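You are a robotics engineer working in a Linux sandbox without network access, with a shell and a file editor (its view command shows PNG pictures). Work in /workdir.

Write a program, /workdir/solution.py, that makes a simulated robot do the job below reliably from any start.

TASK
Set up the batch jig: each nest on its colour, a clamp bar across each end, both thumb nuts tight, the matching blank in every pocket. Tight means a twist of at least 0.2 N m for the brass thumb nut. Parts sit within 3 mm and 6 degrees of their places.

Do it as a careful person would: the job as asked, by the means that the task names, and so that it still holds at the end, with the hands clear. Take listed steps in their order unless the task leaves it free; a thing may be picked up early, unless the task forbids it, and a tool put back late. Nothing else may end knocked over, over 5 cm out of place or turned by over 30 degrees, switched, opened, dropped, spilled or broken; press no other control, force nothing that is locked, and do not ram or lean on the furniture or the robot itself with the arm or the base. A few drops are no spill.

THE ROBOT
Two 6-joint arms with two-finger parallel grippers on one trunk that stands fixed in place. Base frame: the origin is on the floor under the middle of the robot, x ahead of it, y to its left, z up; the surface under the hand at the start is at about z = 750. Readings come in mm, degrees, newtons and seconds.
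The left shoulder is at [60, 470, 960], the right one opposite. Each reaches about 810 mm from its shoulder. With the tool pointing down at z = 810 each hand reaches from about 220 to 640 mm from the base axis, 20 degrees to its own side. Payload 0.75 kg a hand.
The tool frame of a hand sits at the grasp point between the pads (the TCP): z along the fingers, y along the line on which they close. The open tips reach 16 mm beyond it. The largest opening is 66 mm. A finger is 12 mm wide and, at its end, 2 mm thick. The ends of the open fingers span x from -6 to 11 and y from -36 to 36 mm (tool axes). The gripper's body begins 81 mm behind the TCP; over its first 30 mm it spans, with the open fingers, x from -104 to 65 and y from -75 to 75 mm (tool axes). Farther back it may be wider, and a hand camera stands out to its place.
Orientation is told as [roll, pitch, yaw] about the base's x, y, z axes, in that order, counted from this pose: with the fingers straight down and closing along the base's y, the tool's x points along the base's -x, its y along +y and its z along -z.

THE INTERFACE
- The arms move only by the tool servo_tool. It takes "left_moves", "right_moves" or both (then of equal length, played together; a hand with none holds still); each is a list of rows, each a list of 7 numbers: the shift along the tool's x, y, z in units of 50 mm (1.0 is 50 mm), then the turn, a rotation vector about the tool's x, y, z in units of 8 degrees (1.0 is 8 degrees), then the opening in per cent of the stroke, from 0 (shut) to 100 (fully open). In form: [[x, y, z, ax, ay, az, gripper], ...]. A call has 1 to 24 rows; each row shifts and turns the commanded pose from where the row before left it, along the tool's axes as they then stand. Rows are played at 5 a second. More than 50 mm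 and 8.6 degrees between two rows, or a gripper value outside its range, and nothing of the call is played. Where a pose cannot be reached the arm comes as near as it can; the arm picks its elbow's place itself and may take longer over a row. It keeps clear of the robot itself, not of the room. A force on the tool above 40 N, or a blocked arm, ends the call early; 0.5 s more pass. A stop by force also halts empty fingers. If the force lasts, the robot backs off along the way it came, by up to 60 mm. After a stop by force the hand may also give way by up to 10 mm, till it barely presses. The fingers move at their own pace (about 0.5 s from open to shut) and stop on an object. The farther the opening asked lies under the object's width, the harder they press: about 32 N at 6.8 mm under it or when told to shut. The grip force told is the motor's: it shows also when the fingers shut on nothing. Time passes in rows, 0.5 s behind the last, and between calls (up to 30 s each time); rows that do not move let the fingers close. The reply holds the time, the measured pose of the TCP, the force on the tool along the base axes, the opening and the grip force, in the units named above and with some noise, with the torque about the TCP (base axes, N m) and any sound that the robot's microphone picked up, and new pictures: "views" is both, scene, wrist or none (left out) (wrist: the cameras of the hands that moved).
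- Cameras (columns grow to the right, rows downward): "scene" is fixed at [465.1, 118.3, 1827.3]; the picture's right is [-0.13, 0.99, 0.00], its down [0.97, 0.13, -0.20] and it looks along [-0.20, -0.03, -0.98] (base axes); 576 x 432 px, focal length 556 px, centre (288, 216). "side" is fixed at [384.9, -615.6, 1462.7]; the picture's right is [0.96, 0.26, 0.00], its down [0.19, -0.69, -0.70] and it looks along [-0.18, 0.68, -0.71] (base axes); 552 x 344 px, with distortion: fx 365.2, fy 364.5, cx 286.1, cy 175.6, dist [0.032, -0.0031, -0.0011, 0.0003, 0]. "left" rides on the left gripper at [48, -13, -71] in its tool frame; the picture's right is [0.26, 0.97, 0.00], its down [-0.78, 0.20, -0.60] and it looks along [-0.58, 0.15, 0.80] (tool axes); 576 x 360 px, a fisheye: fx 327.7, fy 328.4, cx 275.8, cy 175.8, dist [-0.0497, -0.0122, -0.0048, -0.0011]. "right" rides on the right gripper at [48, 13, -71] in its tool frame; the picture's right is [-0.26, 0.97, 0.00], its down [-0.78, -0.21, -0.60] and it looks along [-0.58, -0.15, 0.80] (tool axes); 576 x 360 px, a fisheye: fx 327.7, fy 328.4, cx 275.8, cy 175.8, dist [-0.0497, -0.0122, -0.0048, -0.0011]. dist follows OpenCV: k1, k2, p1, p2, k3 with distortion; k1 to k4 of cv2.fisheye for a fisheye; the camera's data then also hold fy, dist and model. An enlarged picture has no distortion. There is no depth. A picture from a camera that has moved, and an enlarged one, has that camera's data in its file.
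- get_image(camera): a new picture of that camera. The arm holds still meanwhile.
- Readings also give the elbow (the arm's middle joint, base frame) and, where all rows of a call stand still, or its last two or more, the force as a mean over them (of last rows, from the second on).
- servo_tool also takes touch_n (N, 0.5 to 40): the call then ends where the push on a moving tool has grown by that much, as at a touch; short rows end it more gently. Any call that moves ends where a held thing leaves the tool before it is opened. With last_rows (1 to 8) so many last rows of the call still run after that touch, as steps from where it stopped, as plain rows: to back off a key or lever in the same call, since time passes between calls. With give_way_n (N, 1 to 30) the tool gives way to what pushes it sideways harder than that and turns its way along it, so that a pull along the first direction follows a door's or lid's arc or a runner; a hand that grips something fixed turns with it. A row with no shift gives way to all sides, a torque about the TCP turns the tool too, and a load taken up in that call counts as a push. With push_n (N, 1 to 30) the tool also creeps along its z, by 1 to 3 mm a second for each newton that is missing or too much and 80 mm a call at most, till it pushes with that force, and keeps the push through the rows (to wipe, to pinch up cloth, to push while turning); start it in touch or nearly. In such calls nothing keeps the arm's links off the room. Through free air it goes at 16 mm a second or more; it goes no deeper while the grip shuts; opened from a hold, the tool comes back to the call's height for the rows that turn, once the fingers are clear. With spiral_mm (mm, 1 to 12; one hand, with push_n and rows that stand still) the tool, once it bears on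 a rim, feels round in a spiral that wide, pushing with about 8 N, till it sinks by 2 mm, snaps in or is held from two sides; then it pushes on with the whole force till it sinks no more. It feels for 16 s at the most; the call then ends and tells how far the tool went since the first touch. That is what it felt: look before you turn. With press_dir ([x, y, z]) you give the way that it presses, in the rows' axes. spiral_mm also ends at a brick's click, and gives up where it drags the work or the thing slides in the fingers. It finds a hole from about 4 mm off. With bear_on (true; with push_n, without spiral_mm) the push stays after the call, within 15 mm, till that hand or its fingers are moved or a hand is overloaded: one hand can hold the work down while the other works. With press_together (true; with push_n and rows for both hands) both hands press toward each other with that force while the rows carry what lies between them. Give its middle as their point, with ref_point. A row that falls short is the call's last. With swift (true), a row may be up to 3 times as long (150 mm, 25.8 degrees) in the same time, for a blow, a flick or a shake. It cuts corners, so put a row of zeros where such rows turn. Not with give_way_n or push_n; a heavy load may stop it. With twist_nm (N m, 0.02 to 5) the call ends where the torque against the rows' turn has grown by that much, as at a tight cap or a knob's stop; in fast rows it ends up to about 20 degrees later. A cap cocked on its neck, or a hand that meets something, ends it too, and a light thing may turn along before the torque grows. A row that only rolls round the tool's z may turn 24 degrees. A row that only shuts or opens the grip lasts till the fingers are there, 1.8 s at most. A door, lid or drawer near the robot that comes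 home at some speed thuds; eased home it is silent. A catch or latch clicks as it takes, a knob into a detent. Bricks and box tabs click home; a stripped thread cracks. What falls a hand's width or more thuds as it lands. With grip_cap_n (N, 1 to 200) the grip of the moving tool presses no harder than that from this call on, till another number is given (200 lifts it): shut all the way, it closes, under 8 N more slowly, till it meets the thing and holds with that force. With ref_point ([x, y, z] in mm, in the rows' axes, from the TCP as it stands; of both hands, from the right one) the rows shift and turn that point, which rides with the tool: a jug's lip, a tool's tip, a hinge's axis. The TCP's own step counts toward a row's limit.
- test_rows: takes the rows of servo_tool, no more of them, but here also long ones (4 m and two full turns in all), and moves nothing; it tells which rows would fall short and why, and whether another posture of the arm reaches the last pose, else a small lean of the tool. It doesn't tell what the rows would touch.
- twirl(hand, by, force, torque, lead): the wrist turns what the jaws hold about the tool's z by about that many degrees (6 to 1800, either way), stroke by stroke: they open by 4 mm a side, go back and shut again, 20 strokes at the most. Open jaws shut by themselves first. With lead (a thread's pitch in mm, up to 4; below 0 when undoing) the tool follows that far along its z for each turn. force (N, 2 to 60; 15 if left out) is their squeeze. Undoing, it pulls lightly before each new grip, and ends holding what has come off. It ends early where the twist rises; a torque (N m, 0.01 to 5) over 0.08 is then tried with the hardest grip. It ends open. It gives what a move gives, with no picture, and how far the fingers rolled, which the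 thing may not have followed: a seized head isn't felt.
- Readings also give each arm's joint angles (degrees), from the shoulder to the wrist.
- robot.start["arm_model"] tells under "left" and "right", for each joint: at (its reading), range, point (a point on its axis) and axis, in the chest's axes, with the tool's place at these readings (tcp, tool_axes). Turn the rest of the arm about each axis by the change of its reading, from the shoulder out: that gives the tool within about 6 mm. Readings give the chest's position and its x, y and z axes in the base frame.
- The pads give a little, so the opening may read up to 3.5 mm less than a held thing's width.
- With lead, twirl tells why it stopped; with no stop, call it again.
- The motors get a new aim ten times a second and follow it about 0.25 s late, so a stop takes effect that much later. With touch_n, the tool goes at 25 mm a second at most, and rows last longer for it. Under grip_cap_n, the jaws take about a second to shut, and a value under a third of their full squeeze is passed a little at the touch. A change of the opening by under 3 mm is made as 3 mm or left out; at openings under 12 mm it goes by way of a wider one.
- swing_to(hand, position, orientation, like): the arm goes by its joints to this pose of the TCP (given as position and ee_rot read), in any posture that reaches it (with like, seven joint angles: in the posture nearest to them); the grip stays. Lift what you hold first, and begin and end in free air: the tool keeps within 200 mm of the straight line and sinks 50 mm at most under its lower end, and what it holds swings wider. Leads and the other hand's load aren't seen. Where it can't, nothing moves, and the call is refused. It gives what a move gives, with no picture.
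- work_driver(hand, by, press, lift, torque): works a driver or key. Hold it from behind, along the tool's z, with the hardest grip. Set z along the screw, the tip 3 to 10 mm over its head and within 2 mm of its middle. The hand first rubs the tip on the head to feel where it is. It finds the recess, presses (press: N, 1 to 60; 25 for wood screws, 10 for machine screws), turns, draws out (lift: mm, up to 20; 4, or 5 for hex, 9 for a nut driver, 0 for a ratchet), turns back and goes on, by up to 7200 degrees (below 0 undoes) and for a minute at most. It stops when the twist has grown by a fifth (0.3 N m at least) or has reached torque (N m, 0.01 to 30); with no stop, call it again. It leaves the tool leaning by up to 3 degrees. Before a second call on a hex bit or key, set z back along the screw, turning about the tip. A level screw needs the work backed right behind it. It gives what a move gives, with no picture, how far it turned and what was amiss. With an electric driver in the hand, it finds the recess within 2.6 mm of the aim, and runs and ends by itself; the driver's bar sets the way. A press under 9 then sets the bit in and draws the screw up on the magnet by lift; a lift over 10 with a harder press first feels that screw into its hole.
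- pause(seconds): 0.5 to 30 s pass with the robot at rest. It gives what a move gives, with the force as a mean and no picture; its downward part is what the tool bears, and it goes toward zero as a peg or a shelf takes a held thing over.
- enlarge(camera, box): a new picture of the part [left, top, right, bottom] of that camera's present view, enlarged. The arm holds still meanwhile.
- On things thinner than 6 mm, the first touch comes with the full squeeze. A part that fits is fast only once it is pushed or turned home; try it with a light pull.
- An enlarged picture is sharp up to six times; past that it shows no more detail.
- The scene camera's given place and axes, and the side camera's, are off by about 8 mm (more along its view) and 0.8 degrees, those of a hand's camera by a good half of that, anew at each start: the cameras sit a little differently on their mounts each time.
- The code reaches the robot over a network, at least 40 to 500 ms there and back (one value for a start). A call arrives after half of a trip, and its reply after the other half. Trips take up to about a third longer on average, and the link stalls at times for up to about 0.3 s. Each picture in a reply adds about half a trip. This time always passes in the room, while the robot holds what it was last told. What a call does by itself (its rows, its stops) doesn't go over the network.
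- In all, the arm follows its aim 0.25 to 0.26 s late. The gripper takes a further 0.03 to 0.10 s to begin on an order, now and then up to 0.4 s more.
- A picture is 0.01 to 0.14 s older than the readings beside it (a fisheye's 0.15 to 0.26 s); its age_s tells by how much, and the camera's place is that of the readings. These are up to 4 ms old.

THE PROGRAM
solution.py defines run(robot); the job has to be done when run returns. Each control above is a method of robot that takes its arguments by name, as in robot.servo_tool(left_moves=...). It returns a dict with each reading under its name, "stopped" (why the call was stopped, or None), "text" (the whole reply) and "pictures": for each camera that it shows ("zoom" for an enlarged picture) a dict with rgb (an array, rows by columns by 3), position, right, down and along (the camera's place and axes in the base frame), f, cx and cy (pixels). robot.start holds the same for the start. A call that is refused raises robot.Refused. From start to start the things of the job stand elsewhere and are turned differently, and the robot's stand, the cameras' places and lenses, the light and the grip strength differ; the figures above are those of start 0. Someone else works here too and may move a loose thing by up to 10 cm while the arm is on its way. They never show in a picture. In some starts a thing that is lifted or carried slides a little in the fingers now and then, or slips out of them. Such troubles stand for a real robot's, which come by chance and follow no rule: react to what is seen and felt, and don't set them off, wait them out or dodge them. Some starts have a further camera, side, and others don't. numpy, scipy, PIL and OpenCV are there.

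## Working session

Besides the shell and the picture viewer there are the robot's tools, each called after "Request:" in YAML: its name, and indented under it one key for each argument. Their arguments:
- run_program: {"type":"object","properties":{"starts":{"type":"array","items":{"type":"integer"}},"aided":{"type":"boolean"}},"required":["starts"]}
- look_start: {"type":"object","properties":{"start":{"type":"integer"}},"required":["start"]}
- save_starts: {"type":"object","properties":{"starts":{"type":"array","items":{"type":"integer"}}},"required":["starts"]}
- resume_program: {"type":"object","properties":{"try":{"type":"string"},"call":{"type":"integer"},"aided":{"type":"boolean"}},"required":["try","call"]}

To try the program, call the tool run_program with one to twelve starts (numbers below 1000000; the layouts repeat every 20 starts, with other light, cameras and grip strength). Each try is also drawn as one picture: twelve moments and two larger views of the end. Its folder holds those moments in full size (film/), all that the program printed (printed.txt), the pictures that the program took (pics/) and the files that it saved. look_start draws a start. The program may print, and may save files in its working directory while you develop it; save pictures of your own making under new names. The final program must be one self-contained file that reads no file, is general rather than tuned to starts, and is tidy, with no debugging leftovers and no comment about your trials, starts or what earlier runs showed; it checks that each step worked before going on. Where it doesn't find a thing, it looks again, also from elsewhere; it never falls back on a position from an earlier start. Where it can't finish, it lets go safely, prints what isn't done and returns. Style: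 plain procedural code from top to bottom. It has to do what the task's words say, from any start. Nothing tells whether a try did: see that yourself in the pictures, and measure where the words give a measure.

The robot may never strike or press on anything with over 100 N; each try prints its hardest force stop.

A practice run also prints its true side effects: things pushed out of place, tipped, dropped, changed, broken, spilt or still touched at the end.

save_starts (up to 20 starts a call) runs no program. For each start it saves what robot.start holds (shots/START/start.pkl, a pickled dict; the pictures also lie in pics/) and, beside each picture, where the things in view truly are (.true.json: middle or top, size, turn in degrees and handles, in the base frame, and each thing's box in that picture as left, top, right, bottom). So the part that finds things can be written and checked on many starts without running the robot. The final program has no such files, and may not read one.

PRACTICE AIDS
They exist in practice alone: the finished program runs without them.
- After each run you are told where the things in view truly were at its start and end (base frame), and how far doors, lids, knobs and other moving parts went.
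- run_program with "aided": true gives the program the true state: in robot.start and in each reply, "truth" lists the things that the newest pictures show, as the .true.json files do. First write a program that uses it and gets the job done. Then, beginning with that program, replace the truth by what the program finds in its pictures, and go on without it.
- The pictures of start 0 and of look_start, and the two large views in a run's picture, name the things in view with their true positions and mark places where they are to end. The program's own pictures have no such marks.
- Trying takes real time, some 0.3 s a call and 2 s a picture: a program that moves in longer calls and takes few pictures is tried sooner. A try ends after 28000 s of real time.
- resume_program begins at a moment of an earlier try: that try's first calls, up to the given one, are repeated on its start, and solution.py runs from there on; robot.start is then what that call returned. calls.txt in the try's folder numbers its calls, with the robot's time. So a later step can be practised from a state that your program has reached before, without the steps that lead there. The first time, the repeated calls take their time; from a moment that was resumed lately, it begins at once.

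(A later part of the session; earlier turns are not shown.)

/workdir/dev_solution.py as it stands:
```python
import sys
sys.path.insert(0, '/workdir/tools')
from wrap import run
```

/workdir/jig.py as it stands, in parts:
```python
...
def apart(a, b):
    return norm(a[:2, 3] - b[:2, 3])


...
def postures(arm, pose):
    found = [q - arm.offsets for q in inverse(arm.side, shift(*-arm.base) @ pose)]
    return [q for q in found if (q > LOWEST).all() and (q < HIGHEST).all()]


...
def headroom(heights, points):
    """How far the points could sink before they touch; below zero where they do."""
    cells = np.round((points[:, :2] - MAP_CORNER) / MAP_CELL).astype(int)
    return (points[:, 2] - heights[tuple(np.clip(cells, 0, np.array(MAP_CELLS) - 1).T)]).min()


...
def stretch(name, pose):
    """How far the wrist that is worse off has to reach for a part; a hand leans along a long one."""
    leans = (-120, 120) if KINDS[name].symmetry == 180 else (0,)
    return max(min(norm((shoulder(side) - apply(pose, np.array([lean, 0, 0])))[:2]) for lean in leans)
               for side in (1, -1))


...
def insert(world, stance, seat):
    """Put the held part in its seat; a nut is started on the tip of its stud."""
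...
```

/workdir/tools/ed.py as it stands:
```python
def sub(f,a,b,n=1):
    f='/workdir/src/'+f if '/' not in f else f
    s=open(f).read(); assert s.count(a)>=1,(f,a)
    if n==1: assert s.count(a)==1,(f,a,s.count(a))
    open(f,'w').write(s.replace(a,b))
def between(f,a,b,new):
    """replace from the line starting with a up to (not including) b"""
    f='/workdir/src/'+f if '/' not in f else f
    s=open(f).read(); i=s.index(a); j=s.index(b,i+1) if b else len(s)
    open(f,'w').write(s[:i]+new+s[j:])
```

Request:
run_program:
  starts: [203,208]

```text
start 203: the program ran to its end; ended at 1436 s after 977 calls; force stops 0; side effects: none; picture: runs/033_start203/film.png
truly, at the start (base frame, mm): jig plate middle [390.0, 190.0, 771.0], turned -90.0 degrees; red nest middle [375.0, 406.0, 755.0], turned -7.0 degrees; brass seal middle [452.0, 48.0, 762.0], turned -84.0 degrees; brass seal middle [317.0, 39.0, 762.0], turned -61.0 degrees; brass seal middle [364.0, -21.0, 762.0], turned 85.0 degrees; blue nest middle [356.0, 519.0, 755.0], turned 1.0 degrees; aluminium cube middle [255.0, 25.0, 762.0], turned -152.0 degrees; aluminium cube middle [285.0, -30.0, 762.0], turned 8.0 degrees; aluminium cube middle [356.0, -148.0, 762.0], turned 127.0 degrees; green nest middle [266.0, 182.0, 755.0], turned -94.0 degrees; copper hexagon middle [289.0, -309.0, 762.0], turned 9.0 degrees; copper hexagon middle [285.0, -149.0, 762.0], turned -129.0 degrees; copper hexagon middle [416.0, -23.0, 762.0], turned -177.0 degrees; clamp bar middle [407.0, -95.0, 755.0], turned -9.0 degrees; clamp bar middle [350.0, -293.0, 755.0], turned -108.0 degrees; brass thumb nut middle [272.0, -74.0, 760.0], turned 172.0 degrees
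truly, at the end (base frame, mm): jig plate middle [390.0, 190.0, 771.0], turned -90.0 degrees; red nest middle [344.0, 190.0, 769.0], turned 90.0 degrees; brass seal middle [344.0, 190.0, 776.0], turned -174.0 degrees; brass seal middle [344.0, 237.0, 776.0], turned -97.0 degrees; brass seal middle [344.0, 143.0, 776.0], turned 156.0 degrees; blue nest middle [390.0, 190.0, 769.0], turned -91.0 degrees; aluminium cube middle [390.0, 237.0, 776.0], turned -1.0 degrees; aluminium cube middle [389.0, 143.0, 776.0], turned -90.0 degrees; aluminium cube middle [390.0, 190.0, 776.0], turned -90.0 degrees; green nest middle [435.0, 190.0, 769.0], turned -90.0 degrees; copper hexagon middle [435.0, 189.0, 776.0], turned 90.0 degrees; copper hexagon middle [435.0, 236.0, 776.0], turned 29.0 degrees; copper hexagon middle [435.0, 143.0, 776.0], turned -90.0 degrees; clamp bar middle [390.0, 274.0, 779.0], turned 180.0 degrees; clamp bar middle [389.0, 106.0, 779.0], turned 0.0 degrees; brass thumb nut middle [390.0, 274.0, 794.0], turned 100.0 degrees
Looking again: the left arm was stopped (left hand): the held thing left the tool; the commanded pose is now the measured one
Looking again: the left arm was stopped (left hand): the held thing left the tool; the commanded pose is now the measured one
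Looking again: the right arm was stopped in row 1 (right hand): the held thing left the tool; the commanded pose is now the measured one
The jig is set up.

start 208: the program ran to its end; ended at 1268 s after 1044 calls; force stops 0; side effects: none; picture: runs/033_start208/film.png
truly, at the start (base frame, mm): jig plate middle [490.0, 190.0, 771.0], turned -90.0 degrees; red nest middle [445.0, 437.0, 755.0], turned 5.0 degrees; brass seal middle [521.0, 36.0, 762.0], turned 147.0 degrees; brass seal middle [412.0, -6.0, 762.0], turned -131.0 degrees; brass seal middle [541.0, -68.0, 762.0], turned 159.0 degrees; blue nest middle [463.0, 517.0, 755.0], turned 5.0 degrees; aluminium cube middle [485.0, -252.0, 762.0], turned 113.0 degrees; aluminium cube middle [369.0, 70.0, 762.0], turned 1.0 degrees; aluminium cube middle [553.0, -281.0, 762.0], turned 164.0 degrees; green nest middle [470.0, 362.0, 755.0], turned 0.0 degrees; copper hexagon middle [460.0, -83.0, 762.0], turned -6.0 degrees; copper hexagon middle [376.0, 152.0, 762.0], turned 47.0 degrees; copper hexagon middle [413.0, -321.0, 762.0], turned -143.0 degrees; clamp bar middle [515.0, -158.0, 755.0], turned 1.0 degrees; clamp bar middle [498.0, -199.0, 755.0], turned 5.0 degrees; brass thumb nut middle [394.0, -70.0, 760.0], turned -2.0 degrees
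truly, at the end (base frame, mm): jig plate middle [490.0, 190.0, 771.0], turned -90.0 degrees; red nest middle [445.0, 190.0, 769.0], turned -90.0 degrees; brass seal middle [445.0, 189.0, 776.0], turned 57.0 degrees; brass seal middle [445.0, 143.0, 776.0], turned 100.0 degrees; brass seal middle [445.0, 237.0, 776.0], turned -5.0 degrees; blue nest middle [490.0, 190.0, 769.0], turned -90.0 degrees; aluminium cube middle [490.0, 237.0, 776.0], turned 180.0 degrees; aluminium cube middle [490.0, 143.0, 776.0], turned 90.0 degrees; aluminium cube middle [490.0, 189.0, 776.0], turned -180.0 degrees; green nest middle [535.0, 190.0, 769.0], turned -90.0 degrees; copper hexagon middle [534.0, 191.0, 776.0], turned -30.0 degrees; copper hexagon middle [535.0, 143.0, 776.0], turned 30.0 degrees; copper hexagon middle [535.0, 237.0, 776.0], turned 30.0 degrees; clamp bar middle [490.0, 106.0, 779.0], turned 180.0 degrees; clamp bar middle [490.0, 274.0, 779.0], turned 0.0 degrees; brass thumb nut middle [490.0, 274.0, 794.0], turned 64.0 degrees
Looking again: the left arm was stopped in row 5 (left hand): the held thing left the tool; the commanded pose is now the measured one
Looking again: the left arm was stopped (left hand): the held thing left the tool; the commanded pose is now the measured one
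Looking again: the left arm was stopped (left hand): the held thing left the tool; the commanded pose is now the measured one
The jig is set up.
```

View /workdir/runs/033_start203/film.png

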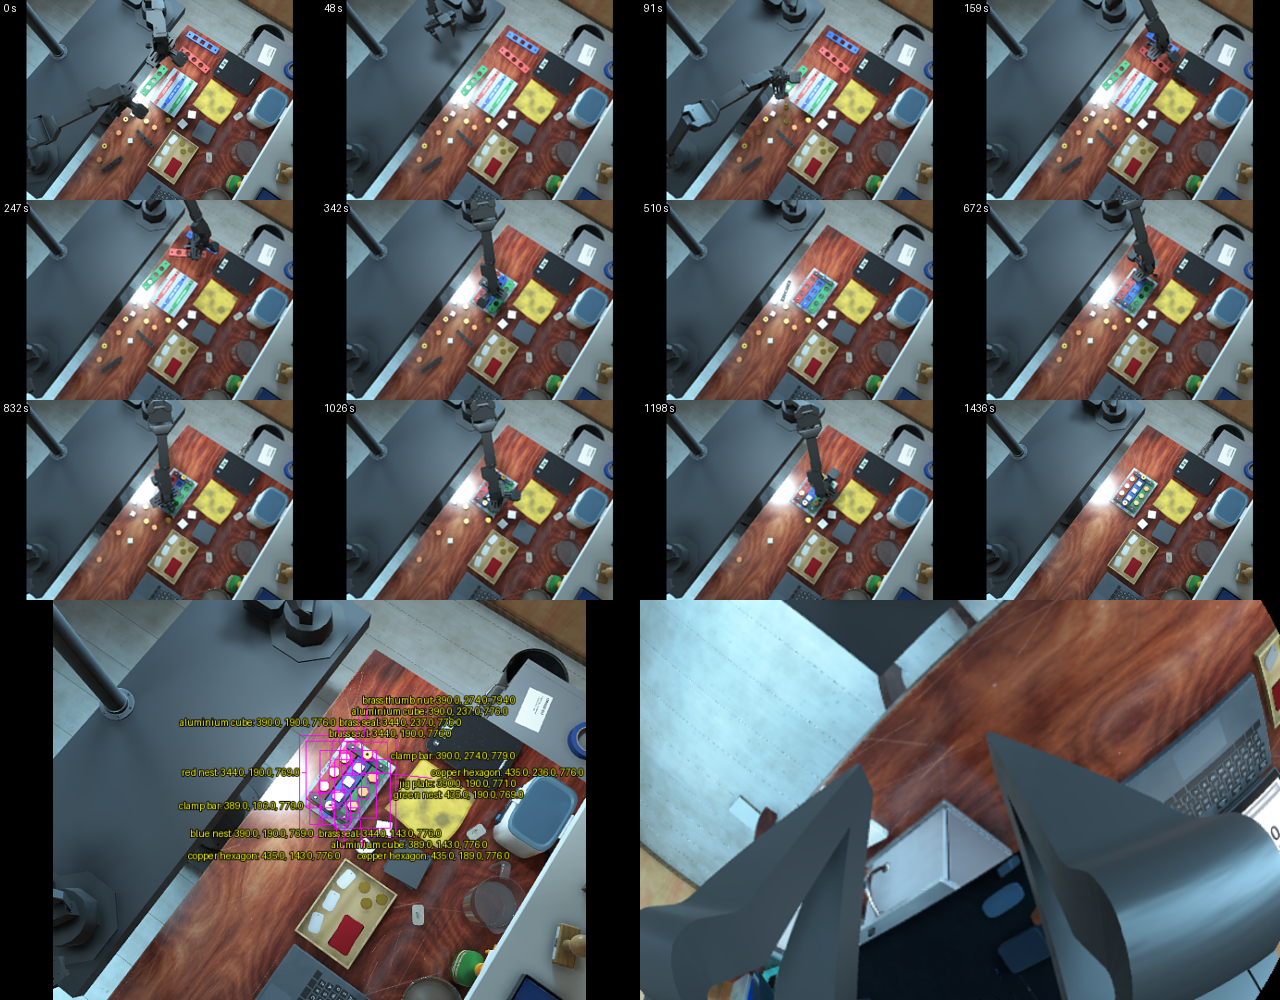

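```bash
cd /workdir; ls runs/033_start203 runs/033_start203/film; cat runs/033_start203/printed.txt; head -30 runs/033_start203/calls.txt | cut -c1-200; awk 'length>120' solution.py
```

```text
runs/033_start203:
calls.txt
film
film.png
pics
printed.txt
solution.py

runs/033_start203/film:
00_0s.png
01_48s.png
02_91s.png
03_159s.png
04_247s.png
05_342s.png
06_510s.png
07_672s.png
08_832s.png
09_1026s.png
10_1198s.png
11_1436s.png
Looking again: the left arm was stopped (left hand): the held thing left the tool; the commanded pose is now the measured one
Looking again: the left arm was stopped (left hand): the held thing left the tool; the commanded pose is now the measured one
Looking again: the right arm was stopped in row 1 (right hand): the held thing left the tool; the commanded pose is now the measured one
The jig is set up.
1 1.2 s pause
2 2.6 s pause
3 4.0 s pause
4 5.3 s pause
5 7.9 s swing_to
6 10.8 s swing_to
7 11.1 s get_image
8 11.7 s enlarge
9 12.2 s enlarge
10 12.8 s enlarge
11 13.4 s enlarge
12 13.9 s enlarge
13 14.5 s enlarge
14 15.1 s enlarge
15 15.6 s enlarge
16 24.2 s servo_tool
17 27.0 s swing_to
18 28.4 s pause
19 28.7 s get_image
20 31.2 s swing_to
21 32.6 s pause
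22 32.9 s get_image
23 35.5 s swing_to
24 36.9 s pause
25 37.3 s get_image
26 40.6 s swing_to
27 41.9 s pause
28 42.3 s get_image
29 44.3 s swing_to
30 45.7 s pause
                            for q in postures(arm, tool) if q[1] < 66 - spare / 2 and q[2] > 22 + spare and abs(q[4]) > 14 + spare]
                and stretch(part.name, pose) > beyond and all(a != angle or apart(other, pose) > 35 for other, a in spots):
```

```bash
cd /workdir; cat > /tmp/edit.py <<'EOF'
import sys; sys.path.insert(0,'/workdir/tools')
from ed import *
sub('g_plan.py','''                            for q in postures(arm, tool) if q[1] < 66 - spare / 2 and q[2] > 22 + spare and abs(q[4]) > 14 + spare]
''','''                            for q in postures(arm, tool)
                            if q[1] < 66 - spare / 2 and q[2] > 22 + spare and abs(q[4]) > 14 + spare]
''')
sub('g_plan.py','''        if (body[:, :2] > low).all() and (body[:, :2] < high).all() and headroom(heights, body) > 0 \\
                and stretch(part.name, pose) > beyond and all(a != angle or apart(other, pose) > 35 for other, a in spots):
''','''        if ((body[:, :2] > low).all() and (body[:, :2] < high).all() and headroom(heights, body) > 0
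                and stretch(part.name, pose) > beyond
                and all(a != angle or apart(other, pose) > 35 for other, a in spots)):
''')
EOF
python /tmp/edit.py; python tools/build.py; cp jig.py dev/jig_033.py; cp dev_solution.py solution.py; cat solution.py
```

```text
import sys
sys.path.insert(0, '/workdir/tools')
from wrap import run
```

Request:
run_program:
  starts: [300,301,302,304,305,306,307,309,310,313,315,319]
  aided: true

```text
start 300: the program ran to its end; ended at 1309 s after 915 calls; force stops 0; side effects: none; picture: runs/034_start300/film.png
truly, at the start (base frame, mm): jig plate middle [440.0, 190.0, 771.0], turned -90.0 degrees; red nest middle [387.0, 433.0, 755.0], turned 2.0 degrees; brass seal middle [340.0, 32.0, 762.0], turned 48.0 degrees; brass seal middle [305.0, -242.0, 762.0], turned -84.0 degrees; brass seal middle [451.0, -235.0, 762.0], turned 89.0 degrees; blue nest middle [427.0, 521.0, 755.0], turned -4.0 degrees; aluminium cube middle [340.0, -122.0, 762.0], turned -159.0 degrees; aluminium cube middle [355.0, -295.0, 762.0], turned -92.0 degrees; aluminium cube middle [315.0, -173.0, 762.0], turned 86.0 degrees; green nest middle [404.0, 363.0, 755.0], turned -3.0 degrees; copper hexagon middle [394.0, 3.0, 762.0], turned -178.0 degrees; copper hexagon middle [343.0, -38.0, 762.0], turned -83.0 degrees; copper hexagon middle [444.0, 14.0, 762.0], turned 176.0 degrees; clamp bar middle [467.0, -120.0, 755.0], turned 15.0 degrees; clamp bar middle [453.0, -179.0, 755.0], turned 6.0 degrees; brass thumb nut middle [325.0, 114.0, 760.0], turned -112.0 degrees
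truly, at the end (base frame, mm): jig plate middle [440.0, 190.0, 771.0], turned -90.0 degrees; red nest middle [395.0, 190.0, 769.0], turned -90.0 degrees; brass seal middle [395.0, 143.0, 776.0], turned 6.0 degrees; brass seal middle [395.0, 190.0, 776.0], turned 156.0 degrees; brass seal middle [394.0, 237.0, 776.0], turned -112.0 degrees; blue nest middle [439.0, 189.0, 769.0], turned -90.0 degrees; aluminium cube middle [440.0, 143.0, 776.0], turned -180.0 degrees; aluminium cube middle [440.0, 190.0, 776.0], turned -90.0 degrees; aluminium cube middle [439.0, 237.0, 776.0], turned -180.0 degrees; green nest middle [485.0, 190.0, 769.0], turned -90.0 degrees; copper hexagon middle [485.0, 237.0, 776.0], turned 90.0 degrees; copper hexagon middle [485.0, 143.0, 776.0], turned -90.0 degrees; copper hexagon middle [486.0, 190.0, 776.0], turned 90.0 degrees; clamp bar middle [440.0, 274.0, 779.0], turned -180.0 degrees; clamp bar middle [440.0, 105.0, 779.0], turned 180.0 degrees; brass thumb nut middle [440.0, 106.0, 794.0], turned -99.0 degrees
 915 1308.6 END done 16/16 real 2557s cpu 60s

start 301: the program ran to its end; ended at 1161 s after 886 calls; force stops 0; side effects: none; picture: runs/034_start301/film.png
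truly, at the start (base frame, mm): jig plate middle [440.0, 140.0, 771.0], turned -90.0 degrees; red nest middle [409.0, 384.0, 755.0], turned 8.0 degrees; brass seal middle [327.0, -40.0, 762.0], turned 34.0 degrees; brass seal middle [499.0, -139.0, 762.0], turned 53.0 degrees; brass seal middle [345.0, -177.0, 762.0], turned 103.0 degrees; blue nest middle [388.0, 463.0, 755.0], turned -1.0 degrees; aluminium cube middle [325.0, 119.0, 762.0], turned 9.0 degrees; aluminium cube middle [315.0, -95.0, 762.0], turned 129.0 degrees; aluminium cube middle [411.0, -31.0, 762.0], turned 81.0 degrees; green nest middle [420.0, 312.0, 755.0], turned 0.0 degrees; copper hexagon middle [312.0, 254.0, 762.0], turned -27.0 degrees; copper hexagon middle [408.0, -111.0, 762.0], turned 160.0 degrees; copper hexagon middle [361.0, -264.0, 762.0], turned 65.0 degrees; clamp bar middle [466.0, -194.0, 755.0], turned 7.0 degrees; clamp bar middle [463.0, -295.0, 755.0], turned 44.0 degrees; brass thumb nut middle [289.0, -144.0, 760.0], turned -163.0 degrees
truly, at the end (base frame, mm): jig plate middle [440.0, 140.0, 771.0], turned -90.0 degrees; red nest middle [395.0, 140.0, 769.0], turned -90.0 degrees; brass seal middle [395.0, 186.0, 777.0], turned 110.0 degrees; brass seal middle [395.0, 93.0, 777.0], turned 42.0 degrees; brass seal middle [394.0, 140.0, 776.0], turned 136.0 degrees; blue nest middle [440.0, 140.0, 769.0], turned -90.0 degrees; aluminium cube middle [441.0, 187.0, 776.0], turned -1.0 degrees; aluminium cube middle [440.0, 93.0, 776.0], turned 89.0 degrees; aluminium cube middle [441.0, 140.0, 776.0], turned 90.0 degrees; green nest middle [485.0, 139.0, 769.0], turned -90.0 degrees; copper hexagon middle [485.0, 186.0, 776.0], turned -90.0 degrees; copper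 hexagon middle [485.0, 139.0, 776.0], turned -90.0 degrees; copper hexagon middle [485.0, 93.0, 776.0], turned 91.0 degrees; clamp bar middle [441.0, 224.0, 779.0], turned 180.0 degrees; clamp bar middle [440.0, 56.0, 779.0], turned -180.0 degrees; brass thumb nut middle [440.0, 224.0, 794.0], turned 65.0 degrees
 886 1160.6 END done 16/16 real 2219s cpu 49s

start 302: the program ran to its end; ended at 1395 s after 1039 calls; force stops 0; side effects: none; picture: runs/034_start302/film.png
truly, at the start (base frame, mm): jig plate middle [490.0, 190.0, 771.0], turned -90.0 degrees; red nest middle [472.0, 430.0, 755.0], turned 7.0 degrees; brass seal middle [356.0, 162.0, 762.0], turned -42.0 degrees; brass seal middle [415.0, -126.0, 762.0], turned -73.0 degrees; brass seal middle [485.0, -41.0, 762.0], turned 176.0 degrees; blue nest middle [468.0, 509.0, 755.0], turned -6.0 degrees; aluminium cube middle [429.0, -42.0, 762.0], turned 129.0 degrees; aluminium cube middle [480.0, -251.0, 762.0], turned 135.0 degrees; aluminium cube middle [363.0, 211.0, 762.0], turned -178.0 degrees; green nest middle [458.0, 349.0, 755.0], turned 2.0 degrees; copper hexagon middle [531.0, -43.0, 762.0], turned 94.0 degrees; copper hexagon middle [500.0, 14.0, 762.0], turned 37.0 degrees; copper hexagon middle [526.0, -277.0, 762.0], turned 96.0 degrees; clamp bar middle [519.0, -119.0, 755.0], turned -2.0 degrees; clamp bar middle [472.0, -182.0, 755.0], turned -8.0 degrees; brass thumb nut middle [380.0, 67.0, 760.0], turned -103.0 degrees
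truly, at the end (base frame, mm): jig plate middle [490.0, 190.0, 771.0], turned -90.0 degrees; red nest middle [445.0, 190.0, 769.0], turned -90.0 degrees; brass seal middle [445.0, 143.0, 776.0], turned -46.0 degrees; brass seal middle [444.0, 190.0, 776.0], turned -172.0 degrees; brass seal middle [445.0, 237.0, 777.0], turned -94.0 degrees; blue nest middle [490.0, 189.0, 769.0], turned -90.0 degrees; aluminium cube middle [490.0, 237.0, 776.0], turned -91.0 degrees; aluminium cube middle [490.0, 190.0, 776.0], turned 0.0 degrees; aluminium cube middle [490.0, 143.0, 776.0], turned 0.0 degrees; green nest middle [535.0, 189.0, 769.0], turned -90.0 degrees; copper hexagon middle [536.0, 237.0, 776.0], turned 149.0 degrees; copper hexagon middle [536.0, 143.0, 776.0], turned -30.0 degrees; copper hexagon middle [536.0, 189.0, 776.0], turned -150.0 degrees; clamp bar middle [490.0, 106.0, 779.0], turned 180.0 degrees; clamp bar middle [490.0, 274.0, 779.0], turned 180.0 degrees; brass thumb nut middle [490.0, 274.0, 794.0], turned -95.0 degrees
1037 1395.2 END done 16/16 real 2662s cpu 71s

start 304: the program ran to its end; ended at 1330 s after 1058 calls; force stops 0; side effects: none; picture: runs/034_start304/film.png
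truly, at the start (base frame, mm): jig plate middle [390.0, 90.0, 771.0], turned -90.0 degrees; red nest middle [345.0, 332.0, 755.0], turned 1.0 degrees; brass seal middle [266.0, 188.0, 762.0], turned -175.0 degrees; brass seal middle [436.0, -61.0, 762.0], turned -156.0 degrees; brass seal middle [395.0, -283.0, 762.0], turned 0.0 degrees; blue nest middle [362.0, 415.0, 755.0], turned 9.0 degrees; aluminium cube middle [267.0, -157.0, 762.0], turned 114.0 degrees; aluminium cube middle [260.0, -359.0, 762.0], turned -161.0 degrees; aluminium cube middle [269.0, -82.0, 762.0], turned 37.0 degrees; green nest middle [367.0, 243.0, 755.0], turned 1.0 degrees; copper hexagon middle [317.0, -163.0, 762.0], turned -21.0 degrees; copper hexagon middle [274.0, 48.0, 762.0], turned -92.0 degrees; copper hexagon middle [452.0, -211.0, 762.0], turned 100.0 degrees; clamp bar middle [386.0, -174.0, 755.0], turned -103.0 degrees; clamp bar middle [346.0, -417.0, 755.0], turned -177.0 degrees; brass thumb nut middle [321.0, -262.0, 760.0], turned -126.0 degrees
truly, at the end (base frame, mm): jig plate middle [390.0, 90.0, 771.0], turned -90.0 degrees; red nest middle [345.0, 90.0, 769.0], turned 90.0 degrees; brass seal middle [345.0, 43.0, 776.0], turned 95.0 degrees; brass seal middle [346.0, 90.0, 776.0], turned -113.0 degrees; brass seal middle [345.0, 137.0, 776.0], turned -78.0 degrees; blue nest middle [390.0, 89.0, 769.0], turned 90.0 degrees; aluminium cube middle [391.0, 89.0, 776.0], turned 89.0 degrees; aluminium cube middle [391.0, 136.0, 776.0], turned -180.0 degrees; aluminium cube middle [390.0, 42.0, 776.0], turned 0.0 degrees; green nest middle [435.0, 90.0, 769.0], turned -90.0 degrees; copper hexagon middle [435.0, 90.0, 776.0], turned 150.0 degrees; copper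 hexagon middle [434.0, 43.0, 776.0], turned 30.0 degrees; copper hexagon middle [435.0, 137.0, 776.0], turned 90.0 degrees; clamp bar middle [390.0, 174.0, 779.0], turned -180.0 degrees; clamp bar middle [390.0, 6.0, 779.0], turned 0.0 degrees; brass thumb nut middle [390.0, 174.0, 794.0], turned -1.0 degrees
1058 1330.4 END done 16/16 real 2574s cpu 85s

start 305: the program ran to its end; ended at 1366 s after 1198 calls; force stops 0; side effects: none; picture: runs/034_start305/film.png
truly, at the start (base frame, mm): jig plate middle [540.0, 40.0, 771.0], turned -90.0 degrees; red nest middle [528.0, 290.0, 755.0], turned 1.0 degrees; brass seal middle [546.0, -190.0, 762.0], turned 145.0 degrees; brass seal middle [415.0, 142.0, 762.0], turned -108.0 degrees; brass seal middle [467.0, -175.0, 762.0], turned 37.0 degrees; blue nest middle [502.0, 377.0, 755.0], turned 176.0 degrees; aluminium cube middle [415.0, -17.0, 762.0], turned -13.0 degrees; aluminium cube middle [439.0, -274.0, 762.0], turned -36.0 degrees; aluminium cube middle [413.0, 57.0, 762.0], turned -11.0 degrees; green nest middle [511.0, 209.0, 755.0], turned -1.0 degrees; copper hexagon middle [583.0, -486.0, 762.0], turned 24.0 degrees; copper hexagon middle [399.0, -95.0, 762.0], turned 166.0 degrees; copper hexagon middle [494.0, -246.0, 762.0], turned -3.0 degrees; clamp bar middle [526.0, -332.0, 755.0], turned -5.0 degrees; clamp bar middle [465.0, -388.0, 755.0], turned -179.0 degrees; brass thumb nut middle [414.0, -174.0, 760.0], turned -156.0 degrees
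truly, at the end (base frame, mm): jig plate middle [540.0, 40.0, 771.0], turned -90.0 degrees; red nest middle [495.0, 40.0, 769.0], turned 90.0 degrees; brass seal middle [495.0, 40.0, 777.0], turned 125.0 degrees; brass seal middle [495.0, -8.0, 776.0], turned 140.0 degrees; brass seal middle [495.0, 87.0, 779.0], turned -166.0 degrees; blue nest middle [540.0, 40.0, 769.0], turned -90.0 degrees; aluminium cube middle [540.0, 87.0, 776.0], turned -89.0 degrees; aluminium cube middle [539.0, -7.0, 776.0], turned -91.0 degrees; aluminium cube middle [539.0, 40.0, 776.0], turned 90.0 degrees; green nest middle [585.0, 40.0, 769.0], turned -90.0 degrees; copper hexagon middle [585.0, -7.0, 776.0], turned 150.0 degrees; copper hexagon middle [585.0, 87.0, 776.0], turned -150.0 degrees; copper hexagon middle [585.0, 40.0, 776.0], turned -30.0 degrees; clamp bar middle [540.0, 124.0, 779.0], turned -180.0 degrees; clamp bar middle [540.0, -44.0, 779.0], turned 0.0 degrees; brass thumb nut middle [540.0, -44.0, 794.0], turned -96.0 degrees
1192 1365.6 END done 16/16 real 3060s cpu 69s

start 306: the program ran to its end; ended at 1301 s after 1092 calls; force stops 0; side effects: none; picture: runs/034_start306/film.png
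truly, at the start (base frame, mm): jig plate middle [469.0, 116.0, 771.0], turned 2.0 degrees; red nest middle [455.0, 335.0, 755.0], turned -7.0 degrees; brass seal middle [418.0, -68.0, 762.0], turned -79.0 degrees; brass seal middle [385.0, -340.0, 762.0], turned 84.0 degrees; brass seal middle [561.0, -76.0, 762.0], turned -124.0 degrees; blue nest middle [444.0, 431.0, 755.0], turned 2.0 degrees; aluminium cube middle [410.0, -113.0, 762.0], turned -178.0 degrees; aluminium cube middle [361.0, -89.0, 762.0], turned 17.0 degrees; aluminium cube middle [556.0, -12.0, 762.0], turned -40.0 degrees; green nest middle [457.0, 237.0, 755.0], turned 1.0 degrees; copper hexagon middle [443.0, -178.0, 762.0], turned -109.0 degrees; copper hexagon middle [492.0, -118.0, 762.0], turned 67.0 degrees; copper hexagon middle [523.0, -183.0, 762.0], turned -118.0 degrees; clamp bar middle [418.0, -255.0, 755.0], turned -10.0 degrees; clamp bar middle [550.0, -397.0, 755.0], turned -122.0 degrees; brass thumb nut middle [356.0, -192.0, 760.0], turned -21.0 degrees
truly, at the end (base frame, mm): jig plate middle [469.0, 116.0, 771.0], turned 2.0 degrees; red nest middle [470.0, 71.0, 769.0], turned 2.0 degrees; brass seal middle [517.0, 72.0, 776.0], turned -172.0 degrees; brass seal middle [424.0, 69.0, 776.0], turned -107.0 degrees; brass seal middle [471.0, 71.0, 777.0], turned -87.0 degrees; blue nest middle [469.0, 116.0, 769.0], turned 2.0 degrees; aluminium cube middle [515.0, 117.0, 776.0], turned -178.0 degrees; aluminium cube middle [422.0, 114.0, 776.0], turned 92.0 degrees; aluminium cube middle [468.0, 116.0, 776.0], turned 2.0 degrees; green nest middle [468.0, 161.0, 769.0], turned -178.0 degrees; copper hexagon middle [468.0, 162.0, 776.0], turned -58.0 degrees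; copper hexagon middle [515.0, 163.0, 776.0], turned -179.0 degrees; copper hexagon middle [420.0, 160.0, 776.0], turned -179.0 degrees; clamp bar middle [385.0, 113.0, 779.0], turned -88.0 degrees; clamp bar middle [553.0, 118.0, 779.0], turned -88.0 degrees; brass thumb nut middle [385.0, 113.0, 794.0], turned 71.0 degrees
1091 1300.5 END done 16/16 real 2597s cpu 77s

start 307: the program ran to its end; ended at 1277 s after 942 calls; force stops 1, the hardest at 40 N; side effects: none; picture: runs/034_start307/film.png
truly, at the start (base frame, mm): jig plate middle [440.0, 40.0, 771.0], turned -90.0 degrees; red nest middle [419.0, 315.0, 755.0], turned 4.0 degrees; brass seal middle [391.0, -125.0, 762.0], turned 21.0 degrees; brass seal middle [513.0, -435.0, 762.0], turned -25.0 degrees; brass seal middle [452.0, -219.0, 762.0], turned -88.0 degrees; blue nest middle [387.0, 390.0, 755.0], turned 5.0 degrees; aluminium cube middle [421.0, -405.0, 762.0], turned -172.0 degrees; aluminium cube middle [309.0, -355.0, 762.0], turned 6.0 degrees; aluminium cube middle [377.0, -213.0, 762.0], turned 43.0 degrees; green nest middle [423.0, 217.0, 755.0], turned 1.0 degrees; copper hexagon middle [314.0, -164.0, 762.0], turned -22.0 degrees; copper hexagon middle [327.0, -63.0, 762.0], turned -151.0 degrees; copper hexagon middle [367.0, -408.0, 762.0], turned 76.0 degrees; clamp bar middle [461.0, -286.0, 755.0], turned -9.0 degrees; clamp bar middle [460.0, -349.0, 755.0], turned 18.0 degrees; brass thumb nut middle [314.0, -258.0, 760.0], turned -172.0 degrees
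truly, at the end (base frame, mm): jig plate middle [438.0, 39.0, 771.0], turned -91.0 degrees; red nest middle [393.0, 40.0, 769.0], turned -91.0 degrees; brass seal middle [393.0, -7.0, 776.0], turned 49.0 degrees; brass seal middle [393.0, 40.0, 776.0], turned -18.0 degrees; brass seal middle [394.0, 87.0, 776.0], turned 63.0 degrees; blue nest middle [438.0, 39.0, 769.0], turned 89.0 degrees; aluminium cube middle [437.0, -8.0, 776.0], turned 90.0 degrees; aluminium cube middle [439.0, 86.0, 776.0], turned -91.0 degrees; aluminium cube middle [437.0, 39.0, 776.0], turned -91.0 degrees; green nest middle [483.0, 38.0, 769.0], turned 89.0 degrees; copper hexagon middle [483.0, 38.0, 776.0], turned -92.0 degrees; copper hexagon middle [482.0, -9.0, 776.0], turned -91.0 degrees; copper hexagon middle [483.0, 85.0, 776.0], turned 89.0 degrees; clamp bar middle [439.0, 123.0, 779.0], turned -1.0 degrees; clamp bar middle [436.0, -45.0, 779.0], turned 179.0 degrees; brass thumb nut middle [439.0, 123.0, 794.0], turned -125.0 degrees
 942 1276.4 END done 16/16 real 2556s cpu 66s

start 309: the program ran to its end; ended at 1699 s after 1310 calls; force stops 0; side effects: none; picture: runs/034_start309/film.png
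truly, at the start (base frame, mm): jig plate middle [490.0, 140.0, 771.0], turned -90.0 degrees; red nest middle [477.0, 380.0, 755.0], turned 3.0 degrees; brass seal middle [396.0, -156.0, 762.0], turned -164.0 degrees; brass seal middle [360.0, 127.0, 762.0], turned -50.0 degrees; brass seal middle [396.0, -362.0, 762.0], turned 155.0 degrees; blue nest middle [473.0, 460.0, 755.0], turned 1.0 degrees; aluminium cube middle [383.0, -24.0, 762.0], turned 39.0 degrees; aluminium cube middle [373.0, 48.0, 762.0], turned -163.0 degrees; aluminium cube middle [460.0, -23.0, 762.0], turned -59.0 degrees; green nest middle [476.0, 316.0, 755.0], turned -1.0 degrees; copper hexagon middle [512.0, -145.0, 762.0], turned 100.0 degrees; copper hexagon middle [343.0, -93.0, 762.0], turned -139.0 degrees; copper hexagon middle [441.0, -101.0, 762.0], turned -10.0 degrees; clamp bar middle [516.0, -194.0, 755.0], turned 3.0 degrees; clamp bar middle [502.0, -307.0, 755.0], turned -50.0 degrees; brass thumb nut middle [492.0, -77.0, 760.0], turned -45.0 degrees
truly, at the end (base frame, mm): jig plate middle [490.0, 140.0, 771.0], turned -90.0 degrees; red nest middle [445.0, 140.0, 769.0], turned -90.0 degrees; brass seal middle [396.0, -156.0, 762.0], turned -164.0 degrees; brass seal middle [355.0, 198.0, 762.0], turned 68.0 degrees; brass seal middle [396.0, -362.0, 762.0], turned 155.0 degrees; blue nest middle [490.0, 140.0, 769.0], turned -90.0 degrees; aluminium cube middle [473.0, -160.0, 762.0], turned -45.0 degrees; aluminium cube middle [364.0, -179.0, 762.0], turned 89.0 degrees; aluminium cube middle [510.0, -75.0, 762.0], turned -90.0 degrees; green nest middle [535.0, 140.0, 769.0], turned 90.0 degrees; copper hexagon middle [512.0, -145.0, 762.0], turned 100.0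 degrees; copper hexagon middle [343.0, -93.0, 762.0], turned -139.0 degrees; copper hexagon middle [441.0, -101.0, 762.0], turned -10.0 degrees; clamp bar middle [490.0, 224.0, 779.0], turned 0.0 degrees; clamp bar middle [490.0, 56.0, 779.0], turned 180.0 degrees; brass thumb nut middle [394.0, -221.0, 763.0], turned -133.0 degrees
1310 1698.5 END done 6/16 real 2524s cpu 261s

start 310: the program ran to its end; ended at 1205 s after 860 calls; force stops 0; side effects: none; picture: runs/034_start310/film.png
truly, at the start (base frame, mm): jig plate middle [390.0, 90.0, 771.0], turned -90.0 degrees; red nest middle [370.0, 333.0, 755.0], turned 0.0 degrees; brass seal middle [258.0, 137.0, 762.0], turned -145.0 degrees; brass seal middle [418.0, -67.0, 762.0], turned 53.0 degrees; brass seal middle [439.0, -179.0, 762.0], turned -86.0 degrees; blue nest middle [362.0, 393.0, 755.0], turned 1.0 degrees; aluminium cube middle [354.0, -91.0, 762.0], turned -163.0 degrees; aluminium cube middle [407.0, -126.0, 762.0], turned -118.0 degrees; aluminium cube middle [321.0, -166.0, 762.0], turned -111.0 degrees; green nest middle [362.0, 266.0, 755.0], turned 6.0 degrees; copper hexagon middle [308.0, -269.0, 762.0], turned -85.0 degrees; copper hexagon middle [264.0, 78.0, 762.0], turned 90.0 degrees; copper hexagon middle [261.0, 6.0, 762.0], turned -139.0 degrees; clamp bar middle [416.0, -239.0, 755.0], turned -3.0 degrees; clamp bar middle [325.0, -412.0, 755.0], turned -73.0 degrees; brass thumb nut middle [309.0, -88.0, 760.0], turned -85.0 degrees
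truly, at the end (base frame, mm): jig plate middle [390.0, 90.0, 771.0], turned -90.0 degrees; red nest middle [345.0, 90.0, 769.0], turned -90.0 degrees; brass seal middle [345.0, 137.0, 776.0], turned -135.0 degrees; brass seal middle [345.0, 43.0, 776.0], turned 44.0 degrees; brass seal middle [345.0, 90.0, 777.0], turned -29.0 degrees; blue nest middle [390.0, 91.0, 769.0], turned -90.0 degrees; aluminium cube middle [390.0, 138.0, 776.0], turned 0.0 degrees; aluminium cube middle [390.0, 91.0, 776.0], turned 90.0 degrees; aluminium cube middle [390.0, 43.0, 776.0], turned 90.0 degrees; green nest middle [435.0, 90.0, 769.0], turned -90.0 degrees; copper hexagon middle [435.0, 90.0, 776.0], turned 150.0 degrees; copper hexagon middle [435.0, 43.0, 776.0], turned 90.0 degrees; copper hexagon middle [435.0, 137.0, 776.0], turned 91.0 degrees; clamp bar middle [389.0, 6.0, 779.0], turned 180.0 degrees; clamp bar middle [390.0, 174.0, 779.0], turned -180.0 degrees; brass thumb nut middle [390.0, 174.0, 794.0], turned -110.0 degrees
 858 1205.2 END done 16/16 real 2573s cpu 53s

start 313: the program ran to its end; ended at 1401 s after 942 calls; force stops 0; side effects: none; picture: runs/034_start313/film.png
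truly, at the start (base frame, mm): jig plate middle [440.0, 90.0, 771.0], turned -90.0 degrees; red nest middle [405.0, 322.0, 755.0], turned 0.0 degrees; brass seal middle [318.0, 192.0, 762.0], turned 24.0 degrees; brass seal middle [329.0, -121.0, 762.0], turned 106.0 degrees; brass seal middle [310.0, 19.0, 762.0], turned 130.0 degrees; blue nest middle [426.0, 408.0, 755.0], turned -8.0 degrees; aluminium cube middle [324.0, -223.0, 762.0], turned 94.0 degrees; aluminium cube middle [495.0, -112.0, 762.0], turned -103.0 degrees; aluminium cube middle [507.0, -352.0, 762.0], turned 45.0 degrees; green nest middle [442.0, 251.0, 755.0], turned 2.0 degrees; copper hexagon middle [389.0, -104.0, 762.0], turned -128.0 degrees; copper hexagon middle [321.0, -35.0, 762.0], turned -159.0 degrees; copper hexagon middle [388.0, -165.0, 762.0], turned 125.0 degrees; clamp bar middle [457.0, -242.0, 755.0], turned 3.0 degrees; clamp bar middle [378.0, -387.0, 755.0], turned -82.0 degrees; brass thumb nut middle [482.0, -189.0, 760.0], turned 84.0 degrees
truly, at the end (base frame, mm): jig plate middle [440.0, 90.0, 771.0], turned -90.0 degrees; red nest middle [395.0, 89.0, 769.0], turned -90.0 degrees; brass seal middle [395.0, 42.0, 776.0], turned 22.0 degrees; brass seal middle [395.0, 90.0, 776.0], turned -124.0 degrees; brass seal middle [395.0, 136.0, 776.0], turned 156.0 degrees; blue nest middle [440.0, 90.0, 769.0], turned -90.0 degrees; aluminium cube middle [440.0, 90.0, 776.0], turned -180.0 degrees; aluminium cube middle [440.0, 43.0, 776.0], turned 0.0 degrees; aluminium cube middle [440.0, 137.0, 776.0], turned 90.0 degrees; green nest middle [485.0, 90.0, 769.0], turned -90.0 degrees; copper hexagon middle [485.0, 137.0, 776.0], turned -30.0 degrees; copper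 hexagon middle [485.0, 43.0, 776.0], turned 150.0 degrees; copper hexagon middle [485.0, 90.0, 776.0], turned 90.0 degrees; clamp bar middle [440.0, 6.0, 779.0], turned 0.0 degrees; clamp bar middle [440.0, 174.0, 779.0], turned -180.0 degrees; brass thumb nut middle [440.0, 6.0, 794.0], turned 85.0 degrees
 942 1400.4 END done 16/16 real 2652s cpu 52s

start 315: the program ran to its end; ended at 1306 s after 997 calls; force stops 0; side effects: none; picture: runs/034_start315/film.png
truly, at the start (base frame, mm): jig plate middle [490.0, 190.0, 771.0], turned -90.0 degrees; red nest middle [469.0, 444.0, 755.0], turned 2.0 degrees; brass seal middle [436.0, -51.0, 762.0], turned -84.0 degrees; brass seal middle [485.0, -26.0, 762.0], turned 119.0 degrees; brass seal middle [542.0, -19.0, 762.0], turned 47.0 degrees; blue nest middle [460.0, 510.0, 755.0], turned -2.0 degrees; aluminium cube middle [365.0, 106.0, 762.0], turned 31.0 degrees; aluminium cube middle [371.0, -53.0, 762.0], turned 62.0 degrees; aluminium cube middle [399.0, -170.0, 762.0], turned 74.0 degrees; green nest middle [499.0, 342.0, 755.0], turned 1.0 degrees; copper hexagon middle [430.0, -235.0, 762.0], turned 25.0 degrees; copper hexagon middle [381.0, 16.0, 762.0], turned 18.0 degrees; copper hexagon middle [513.0, -293.0, 762.0], turned -69.0 degrees; clamp bar middle [509.0, -119.0, 755.0], turned 1.0 degrees; clamp bar middle [513.0, -176.0, 755.0], turned 0.0 degrees; brass thumb nut middle [373.0, 184.0, 760.0], turned 112.0 degrees
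truly, at the end (base frame, mm): jig plate middle [490.0, 190.0, 771.0], turned -90.0 degrees; red nest middle [446.0, 190.0, 769.0], turned -90.0 degrees; brass seal middle [446.0, 237.0, 776.0], turned 89.0 degrees; brass seal middle [446.0, 142.0, 777.0], turned -101.0 degrees; brass seal middle [446.0, 190.0, 776.0], turned -179.0 degrees; blue nest middle [490.0, 190.0, 769.0], turned 90.0 degrees; aluminium cube middle [491.0, 238.0, 776.0], turned -90.0 degrees; aluminium cube middle [490.0, 143.0, 776.0], turned -1.0 degrees; aluminium cube middle [491.0, 190.0, 776.0], turned -91.0 degrees; green nest middle [535.0, 190.0, 769.0], turned -90.0 degrees; copper hexagon middle [535.0, 237.0, 776.0], turned 149.0 degrees; copper hexagon middle [535.0, 143.0, 776.0], turned 30.0 degrees; copper hexagon middle [535.0, 189.0, 776.0], turned -30.0 degrees; clamp bar middle [491.0, 274.0, 779.0], turned 0.0 degrees; clamp bar middle [491.0, 106.0, 779.0], turned 0.0 degrees; brass thumb nut middle [490.0, 274.0, 794.0], turned -121.0 degrees
 995 1305.4 END done 16/16 real 2530s cpu 64s

start 319: the program ran to its end; ended at 1095 s after 907 calls; force stops 0; side effects: none; picture: runs/034_start319/film.png
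truly, at the start (base frame, mm): jig plate middle [490.0, -10.0, 771.0], turned -90.0 degrees; red nest middle [442.0, 235.0, 755.0], turned 4.0 degrees; brass seal middle [362.0, -44.0, 762.0], turned -93.0 degrees; brass seal middle [403.0, -365.0, 762.0], turned -108.0 degrees; brass seal middle [499.0, -528.0, 762.0], turned 42.0 degrees; blue nest middle [458.0, 321.0, 755.0], turned 6.0 degrees; aluminium cube middle [347.0, 72.0, 762.0], turned 130.0 degrees; aluminium cube middle [427.0, -199.0, 762.0], turned -32.0 degrees; aluminium cube middle [364.0, -218.0, 762.0], turned 3.0 degrees; green nest middle [462.0, 163.0, 755.0], turned -1.0 degrees; copper hexagon middle [367.0, -438.0, 762.0], turned 172.0 degrees; copper hexagon middle [449.0, -272.0, 762.0], turned -14.0 degrees; copper hexagon middle [541.0, -196.0, 762.0], turned 100.0 degrees; clamp bar middle [510.0, -347.0, 755.0], turned -5.0 degrees; clamp bar middle [512.0, -390.0, 755.0], turned -4.0 degrees; brass thumb nut middle [375.0, -148.0, 760.0], turned -62.0 degrees
truly, at the end (base frame, mm): jig plate middle [490.0, -10.0, 771.0], turned -90.0 degrees; red nest middle [446.0, -10.0, 769.0], turned 90.0 degrees; brass seal middle [446.0, -57.0, 776.0], turned -1.0 degrees; brass seal middle [446.0, -10.0, 777.0], turned 76.0 degrees; brass seal middle [446.0, 37.0, 776.0], turned -6.0 degrees; blue nest middle [490.0, -10.0, 769.0], turned 90.0 degrees; aluminium cube middle [490.0, 37.0, 776.0], turned -180.0 degrees; aluminium cube middle [490.0, -57.0, 776.0], turned 0.0 degrees; aluminium cube middle [490.0, -9.0, 776.0], turned 90.0 degrees; green nest middle [536.0, -10.0, 769.0], turned -90.0 degrees; copper hexagon middle [535.0, -11.0, 776.0], turned 90.0 degrees; copper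 hexagon middle [535.0, -58.0, 776.0], turned 150.0 degrees; copper hexagon middle [535.0, 37.0, 776.0], turned 30.0 degrees; clamp bar middle [490.0, 73.0, 779.0], turned 0.0 degrees; clamp bar middle [490.0, -94.0, 779.0], turned 0.0 degrees; brass thumb nut middle [490.0, 74.0, 794.0], turned 147.0 degrees
 907 1094.9 END done 16/16 real 2238s cpu 59s
```

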